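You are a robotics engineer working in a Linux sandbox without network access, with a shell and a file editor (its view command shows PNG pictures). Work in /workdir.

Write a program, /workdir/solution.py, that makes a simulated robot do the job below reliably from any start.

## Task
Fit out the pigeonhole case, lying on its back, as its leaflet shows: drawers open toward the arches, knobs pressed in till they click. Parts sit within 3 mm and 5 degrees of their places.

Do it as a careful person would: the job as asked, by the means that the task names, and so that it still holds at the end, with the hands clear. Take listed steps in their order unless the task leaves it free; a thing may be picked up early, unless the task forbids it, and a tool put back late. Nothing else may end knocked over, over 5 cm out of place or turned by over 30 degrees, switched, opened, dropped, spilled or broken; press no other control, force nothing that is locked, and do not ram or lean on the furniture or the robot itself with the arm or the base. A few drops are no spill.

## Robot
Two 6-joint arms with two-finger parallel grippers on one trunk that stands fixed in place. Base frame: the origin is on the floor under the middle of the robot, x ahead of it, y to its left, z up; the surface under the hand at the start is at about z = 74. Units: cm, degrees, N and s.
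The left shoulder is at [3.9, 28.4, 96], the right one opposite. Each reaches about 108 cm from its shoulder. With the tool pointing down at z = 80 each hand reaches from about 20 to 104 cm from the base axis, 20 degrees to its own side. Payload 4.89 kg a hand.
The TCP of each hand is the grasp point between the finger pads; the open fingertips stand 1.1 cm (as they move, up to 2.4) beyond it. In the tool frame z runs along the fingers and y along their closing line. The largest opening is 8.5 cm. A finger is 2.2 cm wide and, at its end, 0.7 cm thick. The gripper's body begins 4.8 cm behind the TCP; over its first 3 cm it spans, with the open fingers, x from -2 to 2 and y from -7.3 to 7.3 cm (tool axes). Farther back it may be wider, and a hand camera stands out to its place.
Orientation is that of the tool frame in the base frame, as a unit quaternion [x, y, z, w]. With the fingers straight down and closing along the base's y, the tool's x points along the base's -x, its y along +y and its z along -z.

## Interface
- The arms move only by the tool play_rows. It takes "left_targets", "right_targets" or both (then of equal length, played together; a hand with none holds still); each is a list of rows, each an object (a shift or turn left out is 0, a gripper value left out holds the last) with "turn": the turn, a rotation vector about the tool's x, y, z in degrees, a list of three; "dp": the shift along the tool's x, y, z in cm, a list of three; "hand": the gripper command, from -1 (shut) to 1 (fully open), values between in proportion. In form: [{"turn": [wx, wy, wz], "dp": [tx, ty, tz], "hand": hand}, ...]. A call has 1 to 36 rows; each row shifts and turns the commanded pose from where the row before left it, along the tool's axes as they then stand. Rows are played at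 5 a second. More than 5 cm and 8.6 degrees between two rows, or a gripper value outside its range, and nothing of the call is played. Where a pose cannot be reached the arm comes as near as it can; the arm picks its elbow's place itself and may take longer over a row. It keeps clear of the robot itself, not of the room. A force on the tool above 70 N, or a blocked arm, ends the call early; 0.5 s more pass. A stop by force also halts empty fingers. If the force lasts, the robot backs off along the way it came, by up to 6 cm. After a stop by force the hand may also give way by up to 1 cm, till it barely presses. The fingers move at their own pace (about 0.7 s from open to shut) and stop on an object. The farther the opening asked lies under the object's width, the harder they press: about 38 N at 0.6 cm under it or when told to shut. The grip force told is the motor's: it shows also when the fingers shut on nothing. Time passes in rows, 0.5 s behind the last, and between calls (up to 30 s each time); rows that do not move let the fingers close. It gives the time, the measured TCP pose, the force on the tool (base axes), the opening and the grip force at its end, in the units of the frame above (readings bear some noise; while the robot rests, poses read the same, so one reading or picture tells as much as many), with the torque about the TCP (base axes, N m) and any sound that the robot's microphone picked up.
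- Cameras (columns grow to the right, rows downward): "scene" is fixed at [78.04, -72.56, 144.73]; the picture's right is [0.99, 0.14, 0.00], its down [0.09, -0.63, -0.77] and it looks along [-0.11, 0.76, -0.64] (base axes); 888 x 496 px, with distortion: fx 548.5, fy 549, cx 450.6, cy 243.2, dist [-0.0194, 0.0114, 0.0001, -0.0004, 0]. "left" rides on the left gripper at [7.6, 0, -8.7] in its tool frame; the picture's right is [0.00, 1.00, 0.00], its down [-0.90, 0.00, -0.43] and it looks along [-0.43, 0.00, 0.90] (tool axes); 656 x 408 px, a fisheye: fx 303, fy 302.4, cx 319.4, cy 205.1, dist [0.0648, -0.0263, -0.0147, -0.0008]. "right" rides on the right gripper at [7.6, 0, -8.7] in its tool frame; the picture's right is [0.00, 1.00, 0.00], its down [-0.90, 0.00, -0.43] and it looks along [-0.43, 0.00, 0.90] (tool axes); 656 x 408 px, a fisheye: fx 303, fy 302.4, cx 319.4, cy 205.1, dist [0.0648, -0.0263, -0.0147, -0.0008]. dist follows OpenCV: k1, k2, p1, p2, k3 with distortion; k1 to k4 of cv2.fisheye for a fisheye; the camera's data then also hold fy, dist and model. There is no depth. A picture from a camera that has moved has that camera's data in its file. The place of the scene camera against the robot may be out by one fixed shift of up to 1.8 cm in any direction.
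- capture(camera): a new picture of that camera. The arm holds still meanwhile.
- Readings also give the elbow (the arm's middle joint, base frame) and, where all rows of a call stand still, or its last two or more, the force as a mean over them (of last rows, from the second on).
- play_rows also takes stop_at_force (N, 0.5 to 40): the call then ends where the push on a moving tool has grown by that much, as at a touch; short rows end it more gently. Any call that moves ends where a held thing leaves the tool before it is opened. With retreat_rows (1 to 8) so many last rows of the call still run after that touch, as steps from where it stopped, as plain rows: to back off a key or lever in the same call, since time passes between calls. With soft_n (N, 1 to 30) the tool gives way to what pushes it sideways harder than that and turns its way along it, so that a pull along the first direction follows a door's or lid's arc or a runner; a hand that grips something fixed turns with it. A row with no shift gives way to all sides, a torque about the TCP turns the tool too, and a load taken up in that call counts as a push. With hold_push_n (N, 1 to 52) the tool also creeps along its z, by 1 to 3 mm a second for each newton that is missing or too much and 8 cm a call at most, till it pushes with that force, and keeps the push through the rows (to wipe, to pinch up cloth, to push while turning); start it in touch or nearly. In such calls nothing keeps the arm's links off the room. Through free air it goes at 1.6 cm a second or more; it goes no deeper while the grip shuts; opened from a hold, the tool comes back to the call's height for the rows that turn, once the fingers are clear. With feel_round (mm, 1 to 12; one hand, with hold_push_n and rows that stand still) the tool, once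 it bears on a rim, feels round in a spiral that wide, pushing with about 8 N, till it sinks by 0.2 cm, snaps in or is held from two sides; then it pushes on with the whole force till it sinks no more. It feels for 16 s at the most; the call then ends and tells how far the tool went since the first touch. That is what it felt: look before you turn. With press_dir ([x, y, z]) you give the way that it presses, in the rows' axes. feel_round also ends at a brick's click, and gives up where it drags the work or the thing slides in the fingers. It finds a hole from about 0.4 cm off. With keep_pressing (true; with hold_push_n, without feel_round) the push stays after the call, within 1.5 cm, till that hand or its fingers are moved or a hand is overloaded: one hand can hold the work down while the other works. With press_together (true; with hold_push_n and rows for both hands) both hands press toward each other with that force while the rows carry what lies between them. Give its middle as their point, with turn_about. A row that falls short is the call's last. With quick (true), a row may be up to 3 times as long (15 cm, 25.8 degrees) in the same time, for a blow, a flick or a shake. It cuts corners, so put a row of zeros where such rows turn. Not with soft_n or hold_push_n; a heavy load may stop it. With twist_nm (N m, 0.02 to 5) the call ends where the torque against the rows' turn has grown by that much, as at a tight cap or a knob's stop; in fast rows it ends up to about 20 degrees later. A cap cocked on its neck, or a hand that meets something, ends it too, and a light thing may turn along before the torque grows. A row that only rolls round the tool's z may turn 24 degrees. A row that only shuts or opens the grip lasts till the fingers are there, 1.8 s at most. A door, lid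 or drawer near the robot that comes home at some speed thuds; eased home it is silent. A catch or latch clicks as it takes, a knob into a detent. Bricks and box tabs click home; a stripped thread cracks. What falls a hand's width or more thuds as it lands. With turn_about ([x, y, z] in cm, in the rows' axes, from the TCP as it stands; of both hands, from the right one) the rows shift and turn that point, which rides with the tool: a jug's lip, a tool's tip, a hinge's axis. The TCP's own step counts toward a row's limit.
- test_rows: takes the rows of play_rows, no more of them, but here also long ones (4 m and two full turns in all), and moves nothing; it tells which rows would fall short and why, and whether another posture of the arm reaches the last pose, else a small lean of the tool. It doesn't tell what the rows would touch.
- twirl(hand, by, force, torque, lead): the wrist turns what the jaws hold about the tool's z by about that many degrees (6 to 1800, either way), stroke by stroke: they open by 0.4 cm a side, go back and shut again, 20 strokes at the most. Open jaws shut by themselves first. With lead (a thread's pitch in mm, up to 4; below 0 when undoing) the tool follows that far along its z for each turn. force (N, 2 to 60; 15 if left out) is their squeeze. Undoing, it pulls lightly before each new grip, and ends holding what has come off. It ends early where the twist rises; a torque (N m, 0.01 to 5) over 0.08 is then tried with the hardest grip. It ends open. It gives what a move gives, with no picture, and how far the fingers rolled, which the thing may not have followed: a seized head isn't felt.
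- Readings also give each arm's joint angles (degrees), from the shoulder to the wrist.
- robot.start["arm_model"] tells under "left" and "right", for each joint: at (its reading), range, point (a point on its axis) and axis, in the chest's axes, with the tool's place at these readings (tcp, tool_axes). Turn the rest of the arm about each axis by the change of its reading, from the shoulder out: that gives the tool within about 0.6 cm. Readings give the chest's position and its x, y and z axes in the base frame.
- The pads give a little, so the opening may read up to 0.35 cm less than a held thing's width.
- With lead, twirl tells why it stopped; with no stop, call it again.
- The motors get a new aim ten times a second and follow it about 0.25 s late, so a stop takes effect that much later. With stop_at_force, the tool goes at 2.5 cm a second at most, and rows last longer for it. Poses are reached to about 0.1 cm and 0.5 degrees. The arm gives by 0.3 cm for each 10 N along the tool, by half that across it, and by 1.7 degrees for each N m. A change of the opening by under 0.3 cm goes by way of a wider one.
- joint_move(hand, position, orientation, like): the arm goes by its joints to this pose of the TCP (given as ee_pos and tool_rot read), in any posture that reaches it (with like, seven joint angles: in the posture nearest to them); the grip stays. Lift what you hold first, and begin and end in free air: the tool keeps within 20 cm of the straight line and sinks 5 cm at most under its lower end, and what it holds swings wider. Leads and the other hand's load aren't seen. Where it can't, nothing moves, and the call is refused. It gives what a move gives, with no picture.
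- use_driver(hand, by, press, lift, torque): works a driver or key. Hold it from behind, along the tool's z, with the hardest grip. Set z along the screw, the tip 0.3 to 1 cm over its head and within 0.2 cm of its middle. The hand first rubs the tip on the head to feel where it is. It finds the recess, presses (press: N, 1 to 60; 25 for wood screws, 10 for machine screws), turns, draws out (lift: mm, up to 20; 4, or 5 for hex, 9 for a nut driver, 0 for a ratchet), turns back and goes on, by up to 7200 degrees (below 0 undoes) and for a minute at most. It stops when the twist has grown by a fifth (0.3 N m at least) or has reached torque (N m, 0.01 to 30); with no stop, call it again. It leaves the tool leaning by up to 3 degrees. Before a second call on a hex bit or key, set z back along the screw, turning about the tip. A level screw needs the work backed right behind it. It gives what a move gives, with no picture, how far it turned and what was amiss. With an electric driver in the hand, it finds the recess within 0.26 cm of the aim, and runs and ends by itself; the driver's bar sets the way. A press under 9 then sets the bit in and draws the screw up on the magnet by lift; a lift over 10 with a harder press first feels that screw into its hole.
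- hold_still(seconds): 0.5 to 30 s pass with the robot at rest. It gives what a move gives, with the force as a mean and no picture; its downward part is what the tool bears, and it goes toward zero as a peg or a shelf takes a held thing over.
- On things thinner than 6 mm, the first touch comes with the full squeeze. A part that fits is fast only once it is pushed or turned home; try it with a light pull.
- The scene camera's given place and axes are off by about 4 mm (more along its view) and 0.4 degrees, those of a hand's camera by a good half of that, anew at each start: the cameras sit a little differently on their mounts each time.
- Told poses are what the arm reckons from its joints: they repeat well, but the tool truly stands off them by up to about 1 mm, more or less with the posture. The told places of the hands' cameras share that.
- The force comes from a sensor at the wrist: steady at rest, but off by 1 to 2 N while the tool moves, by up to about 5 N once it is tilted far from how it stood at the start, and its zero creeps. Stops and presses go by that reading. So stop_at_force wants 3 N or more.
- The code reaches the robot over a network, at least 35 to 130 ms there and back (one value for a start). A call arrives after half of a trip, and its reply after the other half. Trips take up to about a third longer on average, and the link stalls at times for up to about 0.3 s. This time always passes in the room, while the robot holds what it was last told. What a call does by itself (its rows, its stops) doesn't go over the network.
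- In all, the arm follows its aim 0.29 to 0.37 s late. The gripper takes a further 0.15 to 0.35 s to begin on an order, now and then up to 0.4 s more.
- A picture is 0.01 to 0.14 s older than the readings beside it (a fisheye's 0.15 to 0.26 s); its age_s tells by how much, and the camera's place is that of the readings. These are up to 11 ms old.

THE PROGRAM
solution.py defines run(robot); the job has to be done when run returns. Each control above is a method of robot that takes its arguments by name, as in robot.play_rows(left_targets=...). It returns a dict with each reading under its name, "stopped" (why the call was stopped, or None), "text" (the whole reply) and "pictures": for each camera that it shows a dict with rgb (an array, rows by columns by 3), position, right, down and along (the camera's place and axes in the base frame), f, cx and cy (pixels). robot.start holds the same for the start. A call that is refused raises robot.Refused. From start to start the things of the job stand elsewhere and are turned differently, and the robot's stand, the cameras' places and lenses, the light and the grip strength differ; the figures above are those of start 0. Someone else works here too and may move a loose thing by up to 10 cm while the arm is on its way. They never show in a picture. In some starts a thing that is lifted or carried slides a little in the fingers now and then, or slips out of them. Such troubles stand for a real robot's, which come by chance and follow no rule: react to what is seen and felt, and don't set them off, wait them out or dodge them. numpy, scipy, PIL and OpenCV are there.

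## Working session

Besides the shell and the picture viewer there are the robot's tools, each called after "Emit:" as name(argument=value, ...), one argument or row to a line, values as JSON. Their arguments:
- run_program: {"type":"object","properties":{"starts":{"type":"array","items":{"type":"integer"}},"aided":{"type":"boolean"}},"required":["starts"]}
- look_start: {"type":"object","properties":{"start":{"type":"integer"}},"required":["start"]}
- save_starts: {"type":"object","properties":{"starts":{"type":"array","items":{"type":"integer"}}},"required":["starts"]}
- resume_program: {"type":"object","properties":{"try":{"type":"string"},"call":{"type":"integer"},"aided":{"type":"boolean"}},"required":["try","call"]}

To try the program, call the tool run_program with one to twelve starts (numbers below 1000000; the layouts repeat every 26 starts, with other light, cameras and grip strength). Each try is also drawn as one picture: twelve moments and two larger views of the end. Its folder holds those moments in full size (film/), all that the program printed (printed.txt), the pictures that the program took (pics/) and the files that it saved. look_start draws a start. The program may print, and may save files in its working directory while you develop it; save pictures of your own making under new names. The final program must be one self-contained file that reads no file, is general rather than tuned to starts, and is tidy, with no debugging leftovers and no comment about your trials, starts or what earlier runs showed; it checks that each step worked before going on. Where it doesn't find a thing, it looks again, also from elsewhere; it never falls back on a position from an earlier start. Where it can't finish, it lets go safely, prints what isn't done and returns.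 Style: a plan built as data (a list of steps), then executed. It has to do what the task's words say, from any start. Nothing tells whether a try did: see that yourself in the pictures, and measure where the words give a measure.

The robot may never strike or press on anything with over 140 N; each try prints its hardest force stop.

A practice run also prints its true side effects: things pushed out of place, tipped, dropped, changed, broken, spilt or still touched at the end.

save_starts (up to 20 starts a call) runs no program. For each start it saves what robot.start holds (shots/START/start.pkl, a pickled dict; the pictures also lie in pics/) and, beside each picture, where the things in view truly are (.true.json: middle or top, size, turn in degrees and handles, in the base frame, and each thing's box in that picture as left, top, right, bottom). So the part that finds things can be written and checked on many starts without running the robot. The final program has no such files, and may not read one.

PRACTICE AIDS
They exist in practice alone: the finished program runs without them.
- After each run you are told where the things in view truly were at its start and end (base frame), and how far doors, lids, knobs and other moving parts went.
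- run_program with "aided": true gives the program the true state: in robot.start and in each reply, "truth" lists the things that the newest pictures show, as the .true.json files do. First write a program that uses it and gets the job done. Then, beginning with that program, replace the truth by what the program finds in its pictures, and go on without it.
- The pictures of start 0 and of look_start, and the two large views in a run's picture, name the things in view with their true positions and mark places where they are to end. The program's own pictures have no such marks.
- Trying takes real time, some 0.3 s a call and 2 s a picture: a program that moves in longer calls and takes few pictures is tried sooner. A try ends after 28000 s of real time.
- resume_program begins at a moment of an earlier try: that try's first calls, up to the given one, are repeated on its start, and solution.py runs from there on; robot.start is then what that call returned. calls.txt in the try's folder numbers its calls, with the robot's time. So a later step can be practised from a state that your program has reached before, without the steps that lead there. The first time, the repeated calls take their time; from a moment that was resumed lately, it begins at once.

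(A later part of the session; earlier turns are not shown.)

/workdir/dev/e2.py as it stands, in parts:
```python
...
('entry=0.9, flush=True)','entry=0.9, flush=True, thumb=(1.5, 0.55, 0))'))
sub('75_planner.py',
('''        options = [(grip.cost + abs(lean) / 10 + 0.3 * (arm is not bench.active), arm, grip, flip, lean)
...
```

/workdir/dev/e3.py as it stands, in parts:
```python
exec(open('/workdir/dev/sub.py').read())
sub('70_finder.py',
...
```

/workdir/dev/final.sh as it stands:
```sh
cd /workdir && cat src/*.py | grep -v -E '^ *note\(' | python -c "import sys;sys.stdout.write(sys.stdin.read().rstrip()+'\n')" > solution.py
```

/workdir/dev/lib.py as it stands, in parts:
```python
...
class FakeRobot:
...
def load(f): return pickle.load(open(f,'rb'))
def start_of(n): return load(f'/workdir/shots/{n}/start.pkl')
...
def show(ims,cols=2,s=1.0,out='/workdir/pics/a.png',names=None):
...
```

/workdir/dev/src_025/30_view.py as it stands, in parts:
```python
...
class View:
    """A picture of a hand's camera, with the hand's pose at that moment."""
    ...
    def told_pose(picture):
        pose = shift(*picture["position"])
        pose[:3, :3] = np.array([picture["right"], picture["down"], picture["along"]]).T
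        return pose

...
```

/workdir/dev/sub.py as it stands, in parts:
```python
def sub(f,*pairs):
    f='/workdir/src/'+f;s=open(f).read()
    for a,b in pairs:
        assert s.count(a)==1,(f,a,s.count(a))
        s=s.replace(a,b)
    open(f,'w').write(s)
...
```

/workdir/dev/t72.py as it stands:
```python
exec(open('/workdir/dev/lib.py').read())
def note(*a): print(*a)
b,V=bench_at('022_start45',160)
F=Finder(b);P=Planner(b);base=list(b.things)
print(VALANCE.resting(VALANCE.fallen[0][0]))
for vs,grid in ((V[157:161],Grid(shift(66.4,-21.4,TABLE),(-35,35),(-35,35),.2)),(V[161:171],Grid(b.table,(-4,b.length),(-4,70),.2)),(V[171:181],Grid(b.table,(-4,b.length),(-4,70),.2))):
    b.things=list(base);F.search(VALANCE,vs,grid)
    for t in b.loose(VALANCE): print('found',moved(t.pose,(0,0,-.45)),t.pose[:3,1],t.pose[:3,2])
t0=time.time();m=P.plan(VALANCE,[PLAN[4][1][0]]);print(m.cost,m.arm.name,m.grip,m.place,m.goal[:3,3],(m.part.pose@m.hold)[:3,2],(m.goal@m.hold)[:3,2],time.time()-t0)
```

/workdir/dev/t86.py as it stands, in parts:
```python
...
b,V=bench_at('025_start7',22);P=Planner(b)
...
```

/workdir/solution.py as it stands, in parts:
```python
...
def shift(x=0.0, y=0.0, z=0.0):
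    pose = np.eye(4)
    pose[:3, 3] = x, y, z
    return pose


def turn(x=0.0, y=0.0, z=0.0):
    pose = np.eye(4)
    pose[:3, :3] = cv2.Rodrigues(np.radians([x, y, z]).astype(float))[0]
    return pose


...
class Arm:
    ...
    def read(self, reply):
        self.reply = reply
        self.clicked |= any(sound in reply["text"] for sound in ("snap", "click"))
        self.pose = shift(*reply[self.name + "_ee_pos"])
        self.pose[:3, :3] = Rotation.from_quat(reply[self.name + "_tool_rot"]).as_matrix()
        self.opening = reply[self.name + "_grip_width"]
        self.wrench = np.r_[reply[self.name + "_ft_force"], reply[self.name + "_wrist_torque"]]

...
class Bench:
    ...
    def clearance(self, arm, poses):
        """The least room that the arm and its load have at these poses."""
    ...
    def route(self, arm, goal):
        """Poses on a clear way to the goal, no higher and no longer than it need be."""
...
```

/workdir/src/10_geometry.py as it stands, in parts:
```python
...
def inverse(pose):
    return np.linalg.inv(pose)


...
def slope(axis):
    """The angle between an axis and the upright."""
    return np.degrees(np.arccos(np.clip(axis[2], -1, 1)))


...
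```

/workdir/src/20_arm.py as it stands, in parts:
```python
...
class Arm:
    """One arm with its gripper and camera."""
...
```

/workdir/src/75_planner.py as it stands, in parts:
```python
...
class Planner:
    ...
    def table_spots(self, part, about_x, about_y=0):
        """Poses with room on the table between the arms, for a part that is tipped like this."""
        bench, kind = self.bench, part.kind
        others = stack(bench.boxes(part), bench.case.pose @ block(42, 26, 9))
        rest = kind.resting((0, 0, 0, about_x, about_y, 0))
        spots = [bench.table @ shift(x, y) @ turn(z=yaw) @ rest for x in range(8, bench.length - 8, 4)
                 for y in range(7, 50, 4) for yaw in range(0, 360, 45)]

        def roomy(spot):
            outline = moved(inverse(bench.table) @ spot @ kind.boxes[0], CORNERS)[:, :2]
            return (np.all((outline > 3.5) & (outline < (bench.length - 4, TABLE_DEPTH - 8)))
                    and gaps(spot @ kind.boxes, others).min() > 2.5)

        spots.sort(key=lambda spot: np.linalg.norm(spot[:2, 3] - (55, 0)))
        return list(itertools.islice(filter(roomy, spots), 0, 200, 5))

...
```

```bash
cd /workdir && export OMP_NUM_THREADS=1 && cat > dev/e.py <<'E'
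exec(open('/workdir/dev/sub.py').read())
sub('75_planner.py',('''        spots = [bench.table @ shift(x, y) @ turn(z=yaw) @ rest for x in range(8, bench.length - 8, 4)
                 for y in range(7, 50, 4) for yaw in range(0, 360, 45)]
''','''        spots = [bench.table @ shift(x, y) @ turn(z=yaw) @ rest for x, y, yaw in itertools.product(
            np.arange(8, bench.length - 8, 4), range(7, 50, 4), range(0, 360, 45))]
'''))
E
python dev/e.py; cat >> dev/t86.py <<'E'
w=b.route(arm,goal);print(len(w),b.clearance(arm,w))
E
(python dev/t27.py 9 22 > /tmp/a.txt & python dev/t86.py | tail -1; python dev/t72.py 2>&1 | tail -5 | cut -c1-200; wait); cat /tmp/a.txt; sh dev/final.sh; cp -r src dev/src_026; cp solution.py dev/final_026.py; wc solution.py
```

```text
47 2.8000000000000407
found [ 65.67 -22.26  75.19] [-0. -0. -1.] [-0.71 -0.7   0.  ]
cand valance 5 1.1715946 0.4657534246575342 [ 66.2  -21.71  74.9 ] 8.537736462515939e-07
cand valance 5 1.5082786 0.9826923076923076 [ 65.28 -22.61  75.3 ] 90.23232113710175
found [ 65.6  -22.29  75.3 ] [ 0.01 -0.   -1.  ] [-0.72 -0.7  -0.  ]
7.5116581171852745 right Grip(width=7.7, depth=0.5, yaw=90, aside=-0.9, along=0.0, cost=3, risk=0.0, slew=0.0, slack=0.35, face=(0, 0, 0, 0, 0, 0)) None [46.33 -9.29 74.9 ] [ 0.55  0.53 -0.64] [ 0.46 
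9: DIV l l l SLA r r10 l10 l20(3) DRA l l lw l KNO l l l r VAL l l lw> l r50a0.9(10)> l COR r10> l 17s
22: DIV l l l SLA r r r r-20(3) DRA r r r r KNO r r r10 rLw(3)> r20a0.3L(4) VAL l l r10 r20w> l COR r> l 54s
 1953 11810 97147 solution.py
```

Emit:
run_program(
  starts=[78,79,80,81,82,83,84,85,86,87,88,89],
)

```text
start 78: the program ran to its end; ended at 2167 s after 1287 calls; force stops 0; side effects: none; picture: runs/026_start78/film.png
truly, at the start (base frame, cm): pigeonhole case middle [64.9, 12.9, 79.2], turned -45.0 degrees; grooved divider middle [41.9, 37.0, 78.6], turned -45.0 degrees; grooved divider middle [45.3, 33.6, 78.6], turned -45.0 degrees; grooved divider middle [48.7, 30.2, 78.6], turned -45.0 degrees; shelf slat middle [79.7, -9.4, 78.6], turned -45.0 degrees; stamp drawer middle [28.6, 25.4, 78.2], turned -107.0 degrees; arched valance middle [46.8, 13.8, 74.4], turned 128.0 degrees; shelf slat middle [82.8, -6.3, 78.6], turned -45.0 degrees; stamp drawer middle [40.2, 9.5, 78.2], turned 38.0 degrees; arched valance middle [62.2, -15.7, 74.4], turned -10.0 degrees; shelf slat middle [85.9, -3.2, 78.6], turned -45.0 degrees; stamp drawer middle [33.9, 18.2, 78.2], turned -55.0 degrees; arched valance middle [59.2, -4.2, 74.4], turned -30.0 degrees; shelf slat middle [89.0, -0.1, 78.6], turned -45.0 degrees; stamp drawer middle [49.1, 1.0, 78.2], turned 127.0 degrees; arched valance middle [74.5, -9.1, 74.4], turned 137.0 degrees
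truly, at the end (base frame, cm): pigeonhole case middle [64.9, 12.9, 79.2], turned -45.0 degrees; grooved divider middle [59.0, 18.5, 79.0], turned -45.0 degrees; grooved divider middle [64.8, 12.7, 79.0], turned -45.0 degrees; grooved divider middle [70.5, 6.9, 79.0], turned -45.0 degrees; shelf slat middle [54.2, 19.6, 79.0], turned -45.0 degrees; stamp drawer middle [69.9, 0.4, 79.0], turned -45.0 degrees; arched valance middle [60.1, 25.4, 82.8], turned -45.0 degrees; shelf slat middle [60.0, 13.7, 79.0], turned -45.0 degrees; stamp drawer middle [52.5, 17.9, 79.0], turned -45.0 degrees; arched valance middle [71.7, 13.8, 82.8], turned -45.0 degrees; shelf slat middle [65.7, 7.9, 79.0], turned -46.0 degrees; stamp drawer middle [64.2, 6.2, 79.0], turned -45.0 degrees; arched valance middle [63.8, 17.6, 76.9], turned 135.0 degrees; shelf slat middle [71.6, 2.1, 79.0], turned -44.0 degrees; stamp drawer middle [58.4, 12.1, 79.0], turned -45.0 degrees; arched valance middle [77.5, 8.1, 82.8], turned -44.0 degrees
Stopped: no valance was found.  Not fitted: 1 x valance, 1 x cornice

start 79: the program ran to its end; ended at 2178 s after 1349 calls; force stops 0; side effects: none; picture: runs/026_start79/film.png
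truly, at the start (base frame, cm): pigeonhole case middle [72.0, 5.8, 79.2], turned -45.0 degrees; grooved divider middle [49.0, 29.9, 78.6], turned -45.0 degrees; grooved divider middle [52.4, 26.5, 78.6], turned -45.0 degrees; grooved divider middle [55.8, 23.1, 78.6], turned -45.0 degrees; shelf slat middle [86.8, -16.5, 78.6], turned -45.0 degrees; stamp drawer middle [34.2, 12.1, 78.2], turned -36.0 degrees; arched valance middle [61.0, -14.6, 74.4], turned -9.0 degrees; shelf slat middle [89.9, -13.4, 78.6], turned -45.0 degrees; stamp drawer middle [43.1, 15.4, 78.2], turned 167.0 degrees; arched valance middle [56.9, -0.9, 74.4], turned 99.0 degrees; shelf slat middle [93.0, -10.3, 78.6], turned -45.0 degrees; stamp drawer middle [45.1, 4.5, 78.2], turned 137.0 degrees; arched valance middle [65.2, -9.0, 74.4], turned -42.0 degrees; shelf slat middle [96.1, -7.1, 78.6], turned -45.0 degrees; stamp drawer middle [78.6, 20.1, 78.2], turned -28.0 degrees; arched valance middle [74.6, -14.7, 74.4], turned -24.0 degrees
truly, at the end (base frame, cm): pigeonhole case middle [72.0, 5.8, 79.2], turned -45.0 degrees; grooved divider middle [66.1, 11.5, 79.0], turned -45.0 degrees; grooved divider middle [71.8, 5.7, 79.0], turned -45.0 degrees; grooved divider middle [77.6, -0.2, 79.0], turned -45.0 degrees; shelf slat middle [61.3, 12.5, 79.0], turned -45.0 degrees; stamp drawer middle [71.2, -0.7, 79.0], turned -45.0 degrees; arched valance middle [67.1, 18.4, 82.8], turned -45.0 degrees; shelf slat middle [67.1, 6.7, 79.0], turned -46.0 degrees; stamp drawer middle [65.5, 5.0, 79.0], turned -45.0 degrees; arched valance middle [78.7, 6.7, 82.8], turned -46.0 degrees; shelf slat middle [72.8, 0.9, 79.0], turned -45.0 degrees; stamp drawer middle [77.0, -6.5, 79.0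], turned -45.0 degrees; arched valance middle [72.9, 12.5, 82.8], turned -45.0 degrees; shelf slat middle [78.6, -4.9, 79.0], turned -45.0 degrees; stamp drawer middle [59.6, 10.8, 79.0], turned -45.0 degrees; arched valance middle [84.5, 1.0, 82.8], turned -45.0 degrees

start 80: the program ran to its end; ended at 2125 s after 1314 calls; force stops 0; side effects: none; picture: runs/026_start80/film.png
truly, at the start (base frame, cm): pigeonhole case middle [68.4, 23.5, 79.2], turned -45.0 degrees; grooved divider middle [45.5, 47.6, 78.6], turned -45.0 degrees; grooved divider middle [48.9, 44.2, 78.6], turned -45.0 degrees; grooved divider middle [52.3, 40.8, 78.6], turned -45.0 degrees; shelf slat middle [83.2, 1.2, 78.6], turned -45.0 degrees; stamp drawer middle [37.3, 36.4, 78.2], turned 73.0 degrees; arched valance middle [58.5, 3.5, 74.4], turned -4.0 degrees; shelf slat middle [86.3, 4.3, 78.6], turned -45.0 degrees; stamp drawer middle [35.0, 26.7, 78.2], turned -37.0 degrees; arched valance middle [68.8, -5.2, 74.4], turned -46.0 degrees; shelf slat middle [89.4, 7.4, 78.6], turned -45.0 degrees; stamp drawer middle [44.1, 29.2, 78.2], turned 122.0 degrees; arched valance middle [64.1, 7.8, 74.4], turned -37.0 degrees; shelf slat middle [92.6, 10.5, 78.6], turned -45.0 degrees; stamp drawer middle [47.4, 17.3, 78.2], turned 7.0 degrees; arched valance middle [73.1, 0.2, 74.4], turned -42.0 degrees
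truly, at the end (base frame, cm): pigeonhole case middle [68.4, 23.5, 79.2], turned -45.0 degrees; grooved divider middle [62.5, 29.2, 79.0], turned -45.0 degrees; grooved divider middle [68.3, 23.4, 79.0], turned -45.0 degrees; grooved divider middle [74.1, 17.5, 79.0], turned -45.0 degrees; shelf slat middle [57.7, 30.2, 79.0], turned -45.0 degrees; stamp drawer middle [73.4, 11.1, 79.0], turned -45.0 degrees; arched valance middle [81.0, 18.6, 82.8], turned -45.0 degrees; shelf slat middle [63.5, 24.4, 79.0], turned -45.0 degrees; stamp drawer middle [61.8, 22.8, 79.0], turned -45.0 degrees; arched valance middle [75.1, 24.4, 82.8], turned -45.0 degrees; shelf slat middle [69.3, 18.6, 79.0], turned -45.0 degrees; stamp drawer middle [56.0, 28.4, 79.0], turned -45.0 degrees; arched valance middle [63.6, 36.0, 82.8], turned -45.0 degrees; shelf slat middle [75.1, 12.7, 79.0], turned -45.0 degrees; stamp drawer middle [67.6, 16.9, 79.0], turned -45.0 degrees; arched valance middle [69.4, 30.2, 82.8], turned -45.0 degrees

start 81: the program ran to its end; ended at 3606 s after 2312 calls; force stops 0; side effects: none; picture: runs/026_start81/film.png
truly, at the start (base frame, cm): pigeonhole case middle [67.9, 9.7, 79.2], turned -54.0 degrees; grooved divider middle [41.9, 29.9, 78.6], turned -45.0 degrees; grooved divider middle [45.3, 26.5, 78.6], turned -45.0 degrees; grooved divider middle [48.7, 23.1, 78.6], turned -45.0 degrees; shelf slat middle [79.7, -16.5, 78.6], turned -45.0 degrees; stamp drawer middle [29.3, 17.8, 78.2], turned -94.0 degrees; arched valance middle [54.8, -2.6, 74.4], turned 132.0 degrees; shelf slat middle [82.8, -13.4, 78.6], turned -45.0 degrees; stamp drawer middle [36.2, 11.3, 78.2], turned -123.0 degrees; arched valance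 middle [63.8, -23.3, 74.4], turned -126.0 degrees; shelf slat middle [85.9, -10.3, 78.6], turned -45.0 degrees; stamp drawer middle [45.8, 0.6, 78.2], turned 33.0 degrees; arched valance middle [61.0, -9.8, 74.4], turned -46.0 degrees; shelf slat middle [89.0, -7.1, 78.6], turned -45.0 degrees; stamp drawer middle [50.6, -10.5, 78.2], turned -13.0 degrees; arched valance middle [69.7, -18.7, 74.4], turned -54.0 degrees
truly, at the end (base frame, cm): pigeonhole case middle [67.9, 9.7, 79.2], turned -54.0 degrees; grooved divider middle [62.8, 16.2, 79.0], turned -54.0 degrees; grooved divider middle [67.7, 9.6, 79.0], turned -54.0 degrees; grooved divider middle [72.4, 2.9, 79.0], turned -54.0 degrees; shelf slat middle [58.3, 18.0, 79.0], turned -55.0 degrees; stamp drawer middle [66.0, 3.4, 79.0], turned -54.0 degrees; arched valance middle [79.4, 2.9, 82.8], turned -54.0 degrees; shelf slat middle [72.7, -1.9, 79.0], turned -54.0 degrees; stamp drawer middle [56.5, 16.7, 79.0], turned -54.0 degrees; arched valance middle [69.9, 16.3, 82.8], turned -54.0 degrees; shelf slat middle [67.9, 4.7, 79.0], turned 125.0 degrees; stamp drawer middle [61.3, 10.0, 79.0], turned -54.0 degrees; arched valance middle [65.1, 22.9, 82.8], turned -55.0 degrees; shelf slat middle [63.1, 11.4, 79.0], turned 126.0 degrees; stamp drawer middle [70.8, -3.2, 79.0], turned -54.0 degrees; arched valance middle [74.6, 9.6, 82.8], turned -55.0 degrees
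Stopped: too much went wrong with the cornice.  Not fitted: 1 x cornice

start 82: the program ran to its end; ended at 2049 s after 1234 calls; force stops 0; side effects: none; picture: runs/026_start82/film.png
truly, at the start (base frame, cm): pigeonhole case middle [74.6, 12.0, 79.2], turned 154.0 degrees; grooved divider middle [49.0, 29.9, 78.6], turned -45.0 degrees; grooved divider middle [52.4, 26.5, 78.6], turned -45.0 degrees; grooved divider middle [55.8, 23.1, 78.6], turned -45.0 degrees; shelf slat middle [86.8, -16.5, 78.6], turned -45.0 degrees; stamp drawer middle [38.5, 9.9, 78.2], turned -53.0 degrees; arched valance middle [63.5, -14.3, 74.4], turned -17.0 degrees; shelf slat middle [89.9, -13.4, 78.6], turned -45.0 degrees; stamp drawer middle [39.3, 18.1, 78.2], turned 140.0 degrees; arched valance middle [70.6, -22.0, 74.4], turned -28.0 degrees; shelf slat middle [93.0, -10.3, 78.6], turned -45.0 degrees; stamp drawer middle [54.1, -8.4, 78.2], turned 110.0 degrees; arched valance middle [47.7, 6.6, 74.4], turned 42.0 degrees; shelf slat middle [96.1, -7.1, 78.6], turned -45.0 degrees; stamp drawer middle [59.0, -0.8, 78.2], turned 6.0 degrees; arched valance middle [76.4, -17.3, 74.4], turned -28.0 degrees
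truly, at the end (base frame, cm): pigeonhole case middle [74.6, 12.0, 79.2], turned 154.0 degrees; grooved divider middle [67.4, 15.9, 79.0], turned 154.0 degrees; grooved divider middle [82.1, 8.6, 79.0], turned 154.0 degrees; grooved divider middle [74.7, 12.2, 79.0], turned 154.0 degrees; shelf slat middle [64.8, 20.0, 79.0], turned 154.0 degrees; stamp drawer middle [80.5, 14.8, 79.0], turned 154.0 degrees; arched valance middle [68.5, 8.9, 82.8], turned 154.0 degrees; shelf slat middle [72.2, 16.4, 79.0], turned -27.0 degrees; stamp drawer middle [65.8, 22.1, 79.0], turned 153.0 degrees; arched valance middle [75.8, 5.3, 82.8], turned 154.0 degrees; shelf slat middle [79.5, 12.8, 79.0], turned -26.0 degrees; stamp drawer middle [87.9, 11.3, 79.0], turned 154.0 degrees; arched valance middle [83.2, 1.6, 82.8], turned 153.0 degrees; shelf slat middle [86.9, 9.2, 79.0], turned -27.0 degrees; stamp drawer middle [73.2, 18.6, 79.0], turned 154.0 degrees; arched valance middle [61.2, 12.5, 82.8], turned 155.0 degrees

start 83: the program ran to its end; ended at 1776 s after 1186 calls; force stops 0; side effects: none; picture: runs/026_start83/film.png
truly, at the start (base frame, cm): pigeonhole case middle [63.9, 5.6, 79.2], turned -46.0 degrees; grooved divider middle [41.9, 29.9, 78.6], turned -45.0 degrees; grooved divider middle [45.3, 26.5, 78.6], turned -45.0 degrees; grooved divider middle [48.7, 23.1, 78.6], turned -45.0 degrees; shelf slat middle [79.7, -16.5, 78.6], turned -45.0 degrees; stamp drawer middle [44.8, -2.4, 78.2], turned 128.0 degrees; arched valance middle [77.0, 13.4, 74.4], turned -55.0 degrees; shelf slat middle [82.8, -13.4, 78.6], turned -45.0 degrees; stamp drawer middle [27.8, 17.7, 78.2], turned 87.0 degrees; arched valance middle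 [93.5, 0.5, 74.4], turned 150.0 degrees; shelf slat middle [85.9, -10.3, 78.6], turned -45.0 degrees; stamp drawer middle [38.2, 8.7, 78.2], turned -145.0 degrees; arched valance middle [69.0, 24.1, 74.4], turned 106.0 degrees; shelf slat middle [89.0, -7.1, 78.6], turned -45.0 degrees; stamp drawer middle [53.5, -8.6, 78.2], turned -49.0 degrees; arched valance middle [65.7, -14.9, 74.4], turned -36.0 degrees
truly, at the end (base frame, cm): pigeonhole case middle [63.9, 5.6, 79.2], turned -46.0 degrees; grooved divider middle [58.2, 11.4, 79.0], turned -46.0 degrees; grooved divider middle [63.8, 5.4, 79.0], turned -46.0 degrees; grooved divider middle [69.5, -0.5, 79.0], turned -46.0 degrees; shelf slat middle [53.4, 12.5, 79.0], turned -46.0 degrees; stamp drawer middle [57.3, 5.0, 79.0], turned -47.0 degrees; arched valance middle [70.7, 6.3, 82.8], turned -46.0 degrees; shelf slat middle [59.0, 6.5, 79.0], turned -47.0 degrees; stamp drawer middle [68.6, -6.9, 79.0], turned -46.0 degrees; arched valance middle [65.0, 12.3, 82.8], turned -46.0 degrees; shelf slat middle [64.7, 0.6, 79.0], turned -46.0 degrees; stamp drawer middle [51.6, 10.8, 79.0], turned -46.0 degrees; arched valance middle [59.4, 18.2, 82.8], turned -46.0 degrees; shelf slat middle [70.3, -5.3, 79.0], turned -47.0 degrees; stamp drawer middle [63.0, -1.1, 79.0], turned -46.0 degrees; arched valance middle [76.4, 0.4, 82.8], turned -45.0 degrees

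start 84: the program ran to its end; ended at 1752 s after 1135 calls; force stops 0; side effects: none; picture: runs/026_start84/film.png
truly, at the start (base frame, cm): pigeonhole case middle [60.0, -51.8, 79.2], turned -90.0 degrees; grooved divider middle [60.8, -18.5, 78.6], turned -90.0 degrees; grooved divider middle [60.8, -23.3, 78.6], turned -90.0 degrees; grooved divider middle [60.8, -28.1, 78.6], turned -90.0 degrees; shelf slat middle [54.7, -78.0, 78.6], turned -90.0 degrees; stamp drawer middle [42.7, -32.9, 78.2], turned 44.0 degrees; arched valance middle [43.1, -63.0, 74.4], turned -27.0 degrees; shelf slat middle [59.1, -78.0, 78.6], turned -90.0 degrees; stamp drawer middle [41.1, -19.9, 78.2], turned -147.0 degrees; arched valance middle [43.5, -74.9, 74.4], turned 17.0 degrees; shelf slat middle [63.5, -78.0, 78.6], turned -90.0 degrees; stamp drawer middle [76.6, -33.5, 78.2], turned 99.0 degrees; arched valance middle [42.2, -53.1, 74.4], turned 4.0 degrees; shelf slat middle [67.9, -78.0, 78.6], turned -90.0 degrees; stamp drawer middle [44.1, -42.9, 78.2], turned 165.0 degrees; arched valance middle [53.2, -91.4, 74.4], turned 139.0 degrees
truly, at the end (base frame, cm): pigeonhole case middle [60.0, -51.8, 79.2], turned -90.0 degrees; grooved divider middle [59.8, -43.6, 79.0], turned -90.0 degrees; grooved divider middle [59.8, -51.8, 79.0], turned -90.0 degrees; grooved divider middle [59.8, -60.0, 79.0], turned -90.0 degrees; shelf slat middle [57.2, -39.5, 79.0], turned -90.0 degrees; stamp drawer middle [54.7, -39.5, 79.0], turned -90.0 degrees; arched valance middle [65.5, -55.9, 82.8], turned -90.0 degrees; shelf slat middle [57.2, -47.6, 79.0], turned -90.0 degrees; stamp drawer middle [54.7, -64.1, 79.0], turned -90.0 degrees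; arched valance middle [65.5, -64.1, 82.8], turned -90.0 degrees; shelf slat middle [57.2, -55.9, 79.0], turned -90.0 degrees; stamp drawer middle [54.8, -47.7, 79.0], turned -90.0 degrees; arched valance middle [65.5, -39.5, 82.8], turned -90.0 degrees; shelf slat middle [57.1, -64.1, 79.0], turned -90.0 degrees; stamp drawer middle [54.8, -55.9, 79.0], turned -90.0 degrees; arched valance middle [65.5, -47.7, 82.8], turned -91.0 degrees

start 85: the program ran to its end; ended at 1470 s after 871 calls; force stops 0; side effects: none; picture: runs/026_start85/film.png
truly, at the start (base frame, cm): pigeonhole case middle [50.0, -36.8, 79.2], turned -90.0 degrees; grooved divider middle [50.8, -3.5, 78.6], turned -90.0 degrees; grooved divider middle [50.8, -8.3, 78.6], turned -90.0 degrees; grooved divider middle [50.8, -13.1, 78.6], turned -90.0 degrees; shelf slat middle [44.7, -63.0, 78.6], turned -90.0 degrees; stamp drawer middle [30.9, -3.6, 78.2], turned -108.0 degrees; arched valance middle [30.4, -41.6, 74.4], turned 103.0 degrees; shelf slat middle [49.1, -63.0, 78.6], turned -90.0 degrees; stamp drawer middle [62.3, -22.2, 78.2], turned 96.0 degrees; arched valance middle [29.0, -55.8, 74.4], turned -74.0 degrees; shelf slat middle [53.5, -63.0, 78.6], turned -90.0 degrees; stamp drawer middle [29.9, -24.2, 78.2], turned -44.0 degrees; arched valance middle [36.7, -43.6, 74.4], turned -88.0 degrees; shelf slat middle [57.9, -63.0, 78.6], turned -90.0 degrees; stamp drawer middle [36.0, -33.3, 78.2], turned -88.0 degrees; arched valance middle [38.6, -57.6, 74.4], turned 13.0 degrees
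truly, at the end (base frame, cm): pigeonhole case middle [50.0, -36.8, 79.2], turned -90.0 degrees; grooved divider middle [49.9, -28.6, 79.0], turned -90.0 degrees; grooved divider middle [49.9, -36.8, 79.0], turned -90.0 degrees; grooved divider middle [49.8, -45.0, 79.0], turned -90.0 degrees; shelf slat middle [47.1, -24.4, 79.0], turned -90.0 degrees; stamp drawer middle [44.8, -49.0, 79.0], turned -91.0 degrees; arched valance middle [30.4, -41.6, 74.4], turned 103.0 degrees; shelf slat middle [47.2, -32.7, 79.0], turned -90.0 degrees; stamp drawer middle [44.9, -40.9, 79.0], turned -90.0 degrees; arched valance middle [29.0, -55.8, 74.4], turned -74.0 degrees; shelf slat middle [47.2, -40.8, 79.0], turned -91.0 degrees; stamp drawer middle [44.8, -32.7, 79.0], turned -90.0 degrees; arched valance middle [36.7, -43.6, 74.4], turned -88.0 degrees; shelf slat middle [47.2, -49.0, 79.0], turned -90.0 degrees; stamp drawer middle [44.8, -24.4, 79.0], turned -90.0 degrees; arched valance middle [38.6, -57.6, 74.4], turned 13.0 degrees
Stopped: no knob can be taken to its place.  Not fitted: 1 x knob, 4 x valance, 1 x cornice

start 86: the program ran to its end; ended at 1510 s after 872 calls; force stops 0; side effects: case drawer2 on the floor; picture: runs/026_start86/film.png
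truly, at the start (base frame, cm): pigeonhole case middle [69.0, 21.1, 79.2], turned 125.0 degrees; grooved divider middle [45.5, 40.5, 78.6], turned -45.0 degrees; grooved divider middle [48.9, 37.1, 78.6], turned -45.0 degrees; grooved divider middle [52.3, 33.7, 78.6], turned -45.0 degrees; shelf slat middle [83.2, -5.9, 78.6], turned -45.0 degrees; stamp drawer middle [32.9, 24.5, 78.2], turned 97.0 degrees; arched valance middle [48.6, 4.1, 74.4], turned 144.0 degrees; shelf slat middle [86.3, -2.8, 78.6], turned -45.0 degrees; stamp drawer middle [41.1, 17.3, 78.2], turned 40.0 degrees; arched valance middle [58.0, 6.4, 74.4], turned -140.0 degrees; shelf slat middle [89.4, 0.4, 78.6], turned -45.0 degrees; stamp drawer middle [51.9, 12.0, 78.2], turned -104.0 degrees; arched valance middle [63.2, -8.1, 74.4], turned 140.0 degrees; shelf slat middle [92.6, 3.5, 78.6], turned -45.0 degrees; stamp drawer middle [63.2, 1.4, 78.2], turned 141.0 degrees; arched valance middle [70.5, -5.6, 74.4], turned -43.0 degrees
truly, at the end (base frame, cm): pigeonhole case middle [69.0, 21.1, 79.2], turned 125.0 degrees; grooved divider middle [73.8, 14.5, 79.0], turned 125.0 degrees; grooved divider middle [69.1, 21.2, 79.0], turned 125.0 degrees; grooved divider middle [64.5, 28.0, 79.0], turned 125.0 degrees; shelf slat middle [78.4, 12.6, 79.0], turned 125.0 degrees; stamp drawer middle [70.9, 27.5, 79.0], turned 125.0 degrees; arched valance middle [48.6, 4.1, 74.4], turned 144.0 degrees; shelf slat middle [73.7, 19.4, 79.0], turned 125.0 degrees; stamp drawer middle [39.3, 13.7, 1.9], turned -92.0 degrees; arched valance middle [58.0, 6.4, 74.4], turned -140.0 degrees; shelf slat middle [69.0, 26.1, 79.0], turned 125.0 degrees; stamp drawer middle [80.3, 14.0, 79.0],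 turned 125.0 degrees; arched valance middle [63.2, -8.1, 74.4], turned 140.0 degrees; shelf slat middle [64.3, 32.8, 79.0], turned 126.0 degrees; stamp drawer middle [75.6, 20.8, 79.0], turned 125.0 degrees; arched valance middle [70.5, -5.6, 74.4], turned -43.0 degrees
Stopped: no drawer can be taken to its place.  Not fitted: 1 x drawer, 4 x knob, 4 x valance, 1 x cornice

start 87: the program ran to its end; ended at 101 s after 48 calls; force stops 0; side effects: none; picture: runs/026_start87/film.png
truly, at the start (base frame, cm): pigeonhole case middle [68.4, 16.4, 79.2], turned -45.0 degrees; grooved divider middle [45.5, 40.5, 78.6], turned -45.0 degrees; grooved divider middle [48.9, 37.1, 78.6], turned -45.0 degrees; grooved divider middle [52.3, 33.7, 78.6], turned -45.0 degrees; shelf slat middle [83.2, -5.9, 78.6], turned -45.0 degrees; stamp drawer middle [29.4, 26.2, 78.2], turned -104.0 degrees; arched valance middle [39.5, 22.9, 74.4], turned 2.0 degrees; shelf slat middle [86.3, -2.8, 78.6], turned -45.0 degrees; stamp drawer middle [45.5, 15.4, 78.2], turned -40.0 degrees; arched valance middle [70.0, -11.7, 74.4], turned -33.0 degrees; shelf slat middle [89.4, 0.4, 78.6], turned -45.0 degrees; stamp drawer middle [50.9, 1.9, 78.2], turned -58.0 degrees; arched valance middle [64.5, -0.9, 74.4], turned -72.0 degrees; shelf slat middle [92.6, 3.5, 78.6], turned -45.0 degrees; stamp drawer middle [54.2, 11.3, 78.2], turned -42.0 degrees; arched valance middle [107.3, -10.6, 74.4], turned 129.0 degrees
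truly, at the end (base frame, cm): pigeonhole case middle [68.4, 16.4, 79.2], turned -45.0 degrees; grooved divider middle [45.5, 40.5, 78.6], turned -45.0 degrees; grooved divider middle [48.9, 37.1, 78.6], turned -45.0 degrees; grooved divider middle [52.3, 33.7, 78.6], turned -45.0 degrees; shelf slat middle [83.2, -5.9, 78.6], turned -45.0 degrees; stamp drawer middle [29.4, 26.2, 78.2], turned -104.0 degrees; arched valance middle [39.5, 22.9, 74.4], turned 2.0 degrees; shelf slat middle [86.3, -2.8, 78.6], turned -45.0 degrees; stamp drawer middle [45.5, 15.4, 78.2], turned -40.0 degrees; arched valance middle [70.0, -11.7, 74.4], turned -33.0 degrees; shelf slat middle [89.4, 0.4, 78.6], turned -45.0 degrees; stamp drawer middle [50.9, 1.9, 78.2], turned -58.0 degrees; arched valance middle [64.5, -0.9, 74.4], turned -72.0 degrees; shelf slat middle [92.6, 3.5, 78.6], turned -45.0 degrees; stamp drawer middle [54.2, 11.3, 78.2], turned -42.0 degrees; arched valance middle [107.3, -10.6, 74.4], turned 129.0 degrees
Stopped: the leaflet was not found.  Not fitted: 3 x divider, 4 x slat, 4 x drawer, 4 x knob, 4 x valance, 1 x cornice

start 88: the program ran to its end; ended at 2105 s after 1302 calls; force stops 0; side effects: none; picture: runs/026_start88/film.png
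truly, at the start (base frame, cm): pigeonhole case middle [50.0, -31.8, 79.2], turned -90.0 degrees; grooved divider middle [50.8, 1.5, 78.6], turned -90.0 degrees; grooved divider middle [50.8, -3.3, 78.6], turned -90.0 degrees; grooved divider middle [50.8, -8.1, 78.6], turned -90.0 degrees; shelf slat middle [44.7, -58.0, 78.6], turned -90.0 degrees; stamp drawer middle [33.9, -1.0, 78.2], turned -92.0 degrees; arched valance middle [29.2, -22.2, 74.4], turned 117.0 degrees; shelf slat middle [49.1, -58.0, 78.6], turned -90.0 degrees; stamp drawer middle [37.1, -14.8, 78.2], turned 75.0 degrees; arched valance middle [41.5, -73.8, 74.4], turned -18.0 degrees; shelf slat middle [53.5, -58.0, 78.6], turned -90.0 degrees; stamp drawer middle [27.6, -1.4, 78.2], turned 105.0 degrees; arched valance middle [35.9, -53.5, 74.4], turned 138.0 degrees; shelf slat middle [57.9, -58.0, 78.6], turned -90.0 degrees; stamp drawer middle [27.7, -11.2, 78.2], turned -110.0 degrees; arched valance middle [34.4, -39.4, 74.4], turned 121.0 degrees
truly, at the end (base frame, cm): pigeonhole case middle [50.0, -31.8, 79.2], turned -90.0 degrees; grooved divider middle [49.9, -23.5, 79.0], turned -90.0 degrees; grooved divider middle [49.9, -31.8, 79.0], turned -90.0 degrees; grooved divider middle [49.8, -40.0, 79.0], turned -90.0 degrees; shelf slat middle [47.2, -19.4, 79.0], turned -90.0 degrees; stamp drawer middle [44.8, -27.6, 79.0], turned -90.0 degrees; arched valance middle [55.5, -27.6, 82.8], turned -90.0 degrees; shelf slat middle [47.2, -27.7, 79.0], turned -90.0 degrees; stamp drawer middle [44.8, -35.8, 79.0], turned -90.0 degrees; arched valance middle [55.4, -35.9, 82.8], turned -90.0 degrees; shelf slat middle [47.2, -35.9, 79.0], turned -91.0 degrees; stamp drawer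 middle [44.8, -44.0, 79.0], turned -90.0 degrees; arched valance middle [55.5, -44.1, 82.8], turned -89.0 degrees; shelf slat middle [47.2, -44.0, 79.0], turned -90.0 degrees; stamp drawer middle [44.8, -19.4, 79.0], turned -90.0 degrees; arched valance middle [55.5, -19.5, 82.8], turned -90.0 degrees

start 89: the program ran to its end; ended at 2104 s after 1298 calls; force stops 0; side effects: none; picture: runs/026_start89/film.png
truly, at the start (base frame, cm): pigeonhole case middle [72.7, 10.1, 79.2], turned -58.0 degrees; grooved divider middle [45.5, 26.4, 78.6], turned -45.0 degrees; grooved divider middle [48.9, 23.0, 78.6], turned -45.0 degrees; grooved divider middle [52.3, 19.6, 78.6], turned -45.0 degrees; shelf slat middle [83.2, -20.0, 78.6], turned -45.0 degrees; stamp drawer middle [30.3, 13.0, 78.2], turned 43.0 degrees; arched valance middle [62.2, -20.7, 74.4], turned -58.0 degrees; shelf slat middle [86.3, -16.9, 78.6], turned -45.0 degrees; stamp drawer middle [38.9, 11.3, 78.2], turned 22.0 degrees; arched valance middle [68.4, -28.4, 74.4], turned -24.0 degrees; shelf slat middle [89.4, -13.8, 78.6], turned -45.0 degrees; stamp drawer middle [44.3, 2.4, 78.2], turned -96.0 degrees; arched valance middle [57.7, -10.8, 74.4], turned -55.0 degrees; shelf slat middle [92.6, -10.7, 78.6], turned -45.0 degrees; stamp drawer middle [50.1, -5.0, 78.2], turned -162.0 degrees; arched valance middle [67.2, -17.3, 74.4], turned -37.0 degrees
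truly, at the end (base frame, cm): pigeonhole case middle [72.7, 10.1, 79.2], turned -58.0 degrees; grooved divider middle [68.1, 17.0, 79.0], turned -58.0 degrees; grooved divider middle [72.5, 10.0, 79.0], turned -58.0 degrees; grooved divider middle [76.8, 3.1, 79.0], turned -58.0 degrees; shelf slat middle [63.7, 19.1, 79.0], turned -58.0 degrees; stamp drawer middle [74.8, -3.0, 79.0], turned -58.0 degrees; arched valance middle [83.9, 2.6, 82.8], turned -58.0 degrees; shelf slat middle [68.1, 12.1, 79.0], turned -58.0 degrees; stamp drawer middle [61.7, 17.9, 79.0], turned -58.0 degrees; arched valance middle [79.5, 9.6, 82.8], turned -58.0 degrees; shelf slat middle [72.4, 5.1, 79.0], turned -58.0 degrees; stamp drawer middle [70.4, 3.9, 79.0], turned -58.0 degrees; arched valance middle [70.8, 23.5, 82.8], turned -58.0 degrees; shelf slat middle [76.8, -1.8, 79.0], turned -58.0 degrees; stamp drawer middle [66.1, 10.8, 79.0], turned -58.0 degrees; arched valance middle [75.2, 16.5, 82.8], turned -58.0 degrees
```

```bash
cd /workdir; ls runs/026_start87/pics | head -50 | tr '\n' ' '; cat runs/026_start87/pics/$(ls runs/026_start87/pics | grep json | sed -n 5p); for r in 78 81 85 86; do ls runs/026_start$r/pics/*.png | wc -l; done; tail -3 runs/026_start78/calls.txt; cat dev/t39.py
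```

```text
000_left.json 000_left.png 000_right.json 000_right.png 000_scene.json 000_scene.png 009_left.json 009_left.png 013_left.json 013_left.png 017_left.json 017_left.png 021_left.json 021_left.png 027_right.json 027_right.png 031_right.json 031_right.png 036_left.json 036_left.png 040_left.json 040_left.png 044_left.json 044_left.png 048_left.json 048_left.png 052_left.json 052_left.png 056_left.json 056_left.png 059_left.json 059_left.png {"position": [61.36, 24.09, 114.05], "right": [0.6833, 0.7302, 0.0009], "down": [0.6581, -0.6163, 0.4325], "along": [0.3164, -0.295, -0.9016], "f": 303.0, "cx": 319.4, "cy": 205.1, "fy": 302.4, "dist": [0.0648, -0.0263, -0.0147, -0.0008], "model": "fisheye", "age_s": 0.224}188
239
114
141
1285 2158.0 s play_rows
1286 2166.0 s play_rows
1287 2166.9 s play_rows
exec(open('/workdir/dev/lib.py').read())
ims=[];names=[]
for a in sys.argv[3:]:
    r,ids=a.split(':');D=load(f'/workdir/runs/{r}/log.pkl')
    for i in map(int,ids.split(',')): ims.append(cv2.imdecode(D['log'][i]['rgb'],1));names.append(f'{r[4:]} {i}')
show(ims,int(sys.argv[1]),float(sys.argv[2]),names=names)
```

```bash
cd /workdir && export OMP_NUM_THREADS=1 && cat > dev/fin.py <<'E'
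"""dev: views of a final run (no log)"""
exec(open('/workdir/dev/lib.py').read())
def pics_of(name):
    out=[]
    for f in sorted(glob.glob(f'/workdir/runs/{name}/pics/*.png'),key=lambda f:int(os.path.basename(f).split('_')[0])):
        n,cam=os.path.basename(f)[:-4].split('_')[:2]
        if cam in('left','right'): out.append((int(n),cam,f))
    return out
def pic(f): return dict(json.load(open(f[:-4]+'.json')),rgb=cv2.imread(f)[...,::-1].copy())
if __name__=='__main__' and sys.argv[0].endswith('fin.py'):
    ims=[];names=[]
    for a in sys.argv[3:]:
        r,ids=a.split(':');P=pics_of(r)
        for i in map(int,ids.split(',')): ims.append(pic(P[i][2])['rgb']);names.append(f'{r[4:]} {i%len(P)} n{P[i][0]}')
    show(ims,int(sys.argv[1]),float(sys.argv[2]),names=names)
E
cat > dev/fw.py <<'E'
exec(open('/workdir/dev/fin.py').read())
P=pics_of(sys.argv[1]);r=FakeRobot(start_of(0));A={k:Arm(r,k) for k in('left','right')};o=''
for i in range(int(sys.argv[2]),min(len(P),int(sys.argv[3]))):
    n,c,f=P[i];h=View.told_pose(json.load(open(f[:-4]+'.json')))@inverse(A[c].mount)
    o+=f'{i}:n{n}{c[0]}({h[0,3]:.0f},{h[1,3]:.0f},{h[2,3]:.1f})/{slope(-h[:3,2]):.0f} '
print(o)
E
python dev/fw.py 026_start78 125 188; python dev/fw.py 026_start81 160 239;  python dev/fw.py 026_start85 85 114;  python dev/fw.py 026_start86 75 141; python dev/fin.py 3 0.66 026_start87:6,7,8,9,10,11,12,13,14
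```

```text
125:n998r(101,-14,77.9)/30 126:n1003r(65,6,91.0)/30 127:n1006r(65,6,88.5)/30 128:n1034r(65,6,88.9)/31 129:n1040r(59,-4,88.1)/0 130:n1043r(59,-4,75.8)/0 131:n1050r(59,-4,75.9)/0 132:n1059l(64,17,101.9)/0 133:n1062l(67,14,102.1)/0 134:n1065l(65,15,102.0)/1 135:n1068l(68,19,102.0)/1 136:n1072r(69,-8,104.4)/0 137:n1075r(82,-21,104.5)/1 138:n1079r(84,-12,104.5)/15 139:n1083l(31,30,104.4)/1 140:n1086l(44,17,104.6)/1 141:n1089l(56,4,104.6)/1 142:n1092l(79,1,104.4)/1 143:n1095l(66,14,104.5)/1 144:n1098l(54,27,104.5)/0 145:n1101l(41,40,104.6)/0 146:n1105r(71,-19,104.5)/0 147:n1108r(84,-32,104.6)/0 148:n1111r(91,-25,104.6)/30 149:n1114r(82,-1,104.4)/15 150:n1118l(33,19,104.7)/0 151:n1121l(46,6,104.5)/0 152:n1124l(59,-6,104.6)/0 153:n1128l(77,12,104.4)/0 154:n1131l(64,25,104.4)/0 155:n1134l(52,37,104.6)/0 156:n1138r(69,-8,104.5)/0 157:n1141r(82,-21,104.6)/0 158:n1144r(84,-12,104.6)/15 159:n1148l(31,30,104.6)/1 160:n1151l(44,17,104.4)/0 161:n1154l(56,4,104.6)/0 162:n1157l(79,1,104.6)/1 163:n1160l(66,14,104.4)/1 164:n1163l(54,27,104.5)/1 165:n1166l(41,40,104.6)/1 166:n1170l(62,-16,88.4)/1 167:n1174l(62,-16,75.8)/0 168:n1177l(62,-16,75.9)/0 169:n1181l(72,14,88.8)/0 170:n1184l(72,14,86.4)/1 171:n1209l(73,13,88.6)/1 172:n1214l(47,14,88.4)/10 173:n1217l(47,14,76.1)/11 174:n1225l(47,14,76.0)/10 175:n1229l(60,26,89.0)/10 176:n1232l(60,25,86.6)/10 177:n1263l(61,24,88.8)/11 178:n1269r(72,-7,89.5)/20 179:n1272r(72,-7,77.1)/20 180:n1280r(72,-7,77.0)/20 181:n1306r(54,-4,88.1)/0 182:n1309r(54,-4,75.8)/0 183:n1317r(54,-4,75.9)/1 184:n1321r(78,8,88.9)/1 185:n1324r(78,8,86.4)/0 186:n1349r(79,7,88.7)/0 
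160:n1246r(91,-23,76.7)/0 161:n1251r(91,-23,76.8)/1 162:n1257r(89,-23,102.0)/0 163:n1260r(90,-32,102.0)/15 164:n1263r(89,-25,102.0)/0 165:n1266r(77,-28,92.0)/1 166:n1269r(96,-11,92.0)/15 167:n1273r(89,-21,89.3)/0 168:n1276r(89,-21,76.7)/1 169:n1282r(86,-20,102.0)/0 170:n1285r(89,-23,102.0)/0 171:n1288r(87,-22,102.0)/0 172:n1292l(87,-4,101.9)/30 173:n1296r(80,-29,91.7)/0 174:n1299r(99,-20,92.0)/30 175:n1303r(93,-27,89.4)/10 176:n1306r(93,-27,77.0)/10 177:n1314r(93,-27,76.9)/10 178:n1318r(74,14,90.1)/11 179:n1321r(74,14,88.3)/11 180:n1342r(74,14,88.2)/11 181:n1359r(74,14,88.2)/10 182:n1381r(74,14,88.2)/9 183:n1401r(74,14,88.2)/9 184:n1422r(74,14,88.2)/8 185:n1443r(74,14,88.2)/8 186:n1466r(74,14,88.2)/8 187:n1490r(74,14,88.2)/7 188:n1513r(74,14,88.2)/7 189:n1537r(74,14,88.2)/6 190:n1555r(74,14,88.1)/6 191:n1580r(74,14,88.2)/5 192:n1630l(63,14,105.5)/0 193:n1634l(72,4,105.5)/1 194:n1637l(65,15,105.5)/0 195:n1640l(71,6,105.5)/1 196:n1644r(80,-29,92.0)/1 197:n1647r(99,-20,92.1)/30 198:n1651r(93,-27,89.4)/11 199:n1654r(93,-27,77.0)/10 200:n1662r(93,-27,77.0)/10 201:n1666r(74,14,90.1)/10 202:n1669r(74,14,88.5)/10 203:n1691r(74,14,88.3)/8 204:n1715r(74,14,88.4)/8 205:n1736r(74,14,88.3)/6 206:n1757r(74,14,88.4)/6 207:n1781r(74,14,88.4)/4 208:n1803r(74,14,88.4)/4 209:n1828r(74,14,88.5)/3 210:n1854r(74,14,88.5)/2 211:n1873r(74,14,88.3)/2 212:n1897r(74,14,88.4)/1 213:n1924r(74,15,88.4)/0 214:n1949r(74,14,88.4)/0 215:n1996l(63,14,105.3)/1 216:n1999l(72,4,105.4)/0 217:n2003l(65,15,105.5)/1 218:n2006l(71,6,105.4)/0 219:n2009l(43,9,92.1)/1 220:n2012l(62,-9,91.8)/1 221:n2016l(51,-1,89.2)/0 222:n2019l(51,-2,76.8)/0 223:n2027l(51,-2,76.8)/0 224:n2031l(74,14,89.8)/0 225:n2034l(74,14,88.2)/1 226:n2063l(74,14,88.2)/0 227:n2087l(74,14,88.3)/0 228:n2120l(74,14,88.2)/1 229:n2143l(74,14,88.1)/2 230:n2168l(74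,14,88.2)/1 231:n2197l(74,14,88.2)/1 232:n2225l(74,14,88.1)/1 233:n2250l(74,14,88.1)/1 234:n2279l(74,14,88.1)/0 235:n2312l(74,14,88.1)/1 236:n2334l(74,14,88.1)/2 237:n2366l(74,14,87.8)/3 
85:n720r(62,-22,82.8)/0 86:n725r(45,-41,95.9)/1 87:n728r(45,-41,93.5)/0 88:n759r(45,-41,88.7)/0 89:n765r(64,-53,89.3)/0 90:n768r(64,-53,77.8)/1 91:n776r(64,-52,77.6)/0 92:n780r(45,-25,90.5)/0 93:n783r(45,-25,88.2)/1 94:n812r(45,-24,89.0)/0 95:n817r(28,-59,89.6)/20 96:n820r(29,-59,77.7)/20 97:n826r(29,-59,77.9)/20 98:n831r(45,-33,90.8)/19 99:n834r(45,-33,88.6)/19 100:n860r(45,-33,89.0)/18 101:n866r(51,-70,89.4)/0 102:n870r(50,-70,77.7)/1 103:n875r(50,-68,102.1)/0 104:n878r(50,-71,102.1)/0 105:n881r(48,-69,102.0)/0 106:n884r(53,-69,102.0)/0 107:n888r(62,-60,89.6)/30 108:n892r(62,-60,77.9)/30 109:n900r(62,-60,77.9)/30 110:n905r(44,-41,90.7)/30 111:n908r(44,-41,88.4)/30 112:n928r(44,-41,89.4)/30 
75:n624l(80,14,88.7)/0 76:n630l(63,1,88.1)/0 77:n633l(63,1,82.8)/0 78:n640l(63,1,82.9)/0 79:n644l(75,21,95.8)/0 80:n647l(75,21,93.5)/0 81:n681l(75,21,88.6)/1 82:n686l(33,24,88.3)/1 83:n689l(33,25,82.9)/0 84:n697l(33,25,82.9)/1 85:n701l(71,28,95.8)/1 86:n704l(71,27,93.5)/0 87:n739l(71,27,88.7)/0 88:n746l(41,18,88.1)/0 89:n749l(41,17,82.8)/0 90:n757l(41,17,82.9)/1 91:n763l(38,18,102.0)/1 92:n766l(42,15,102.0)/0 93:n769l(39,15,102.0)/1 94:n772l(43,19,102.1)/1 95:n775l(47,18,93.0)/20 96:n778l(39,23,93.0)/20 97:n782l(35,19,93.0)/20 98:n785l(37,13,93.0)/20 99:n788l(43,11,93.0)/20 100:n792r(83,-16,104.3)/0 101:n795r(85,-7,104.6)/15 102:n799l(32,35,104.5)/0 103:n802l(45,22,104.5)/0 104:n805l(58,10,104.5)/0 105:n808l(71,-3,104.5)/0 106:n811l(81,7,104.6)/1 107:n815l(67,19,104.5)/0 108:n818l(55,32,104.5)/1 109:n821l(42,45,104.6)/1 110:n826r(84,-3,88.5)/5 111:n831r(81,-2,102.0)/0 112:n834r(84,-6,102.0)/0 113:n837r(82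,-5,102.1)/0 114:n842l(84,5,101.9)/15 115:n846r(87,-7,93.1)/20 116:n849r(81,2,93.1)/20 117:n852r(78,-1,93.0)/20 118:n855r(79,-7,93.0)/20 119:n858r(85,-9,93.0)/20 120:n863l(69,32,91.9)/60 121:n869l(70,28,102.1)/0 122:n872l(73,25,101.9)/0 123:n875l(71,26,102.0)/1 124:n878l(74,30,102.0)/0 125:n882l(79,26,93.1)/20 126:n886l(70,34,93.0)/20 127:n889l(66,29,93.0)/20 128:n892l(68,23,93.1)/20 129:n895l(74,21,93.0)/20 130:n900r(72,-14,104.5)/1 131:n903r(85,-26,104.5)/0 132:n906r(91,-20,104.6)/30 133:n910l(35,24,104.5)/0 134:n913l(47,12,104.6)/0 135:n916l(60,-1,104.6)/0 136:n919l(83,4,104.4)/15 137:n922l(79,17,104.5)/0 138:n925l(65,30,104.5)/1 139:n928l(53,43,104.6)/1 
```

View /workdir/pics/a.png

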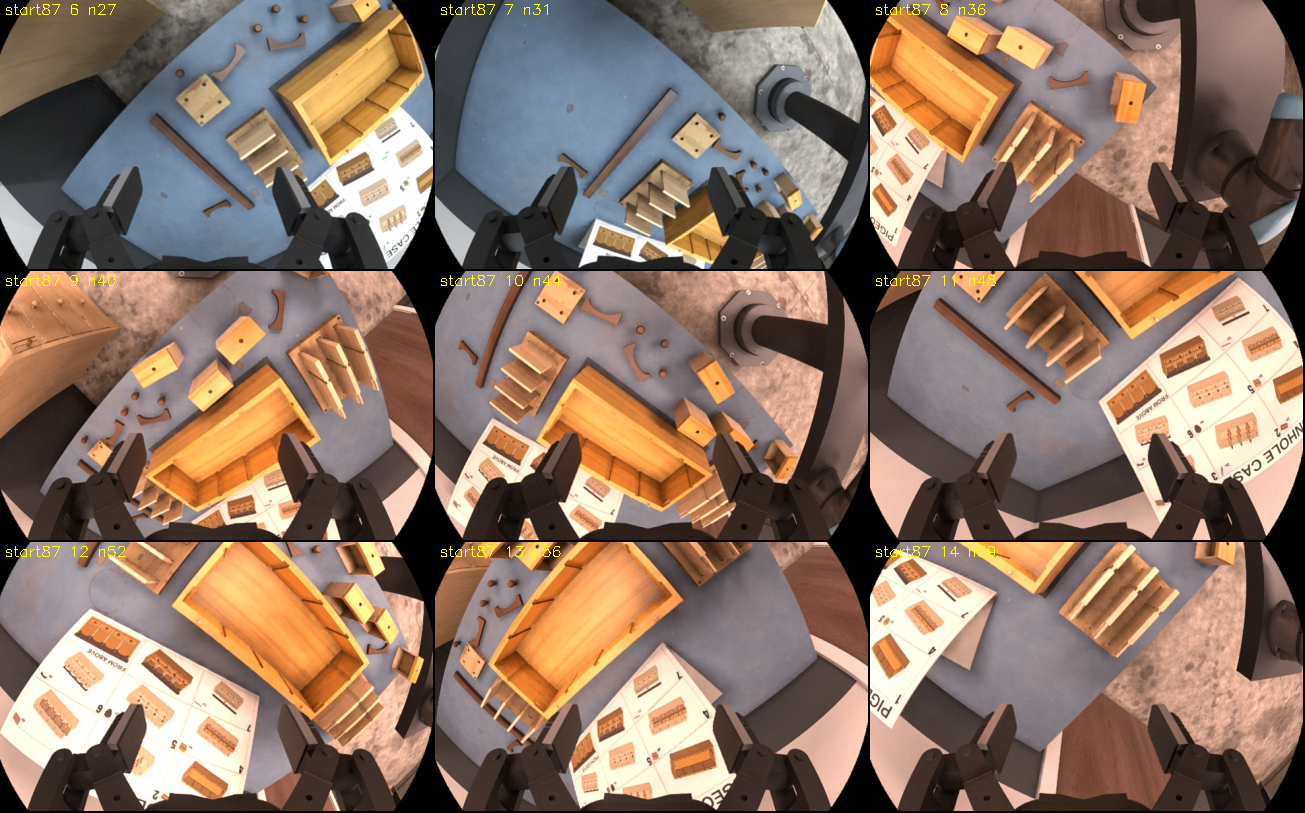

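```bash
cd /workdir && export OMP_NUM_THREADS=1 && python dev/fin.py 3 0.66 026_start81:159,160,161,162,168,176,179,223,225 026_start85:101,102,103
```

```text
(no output)
```

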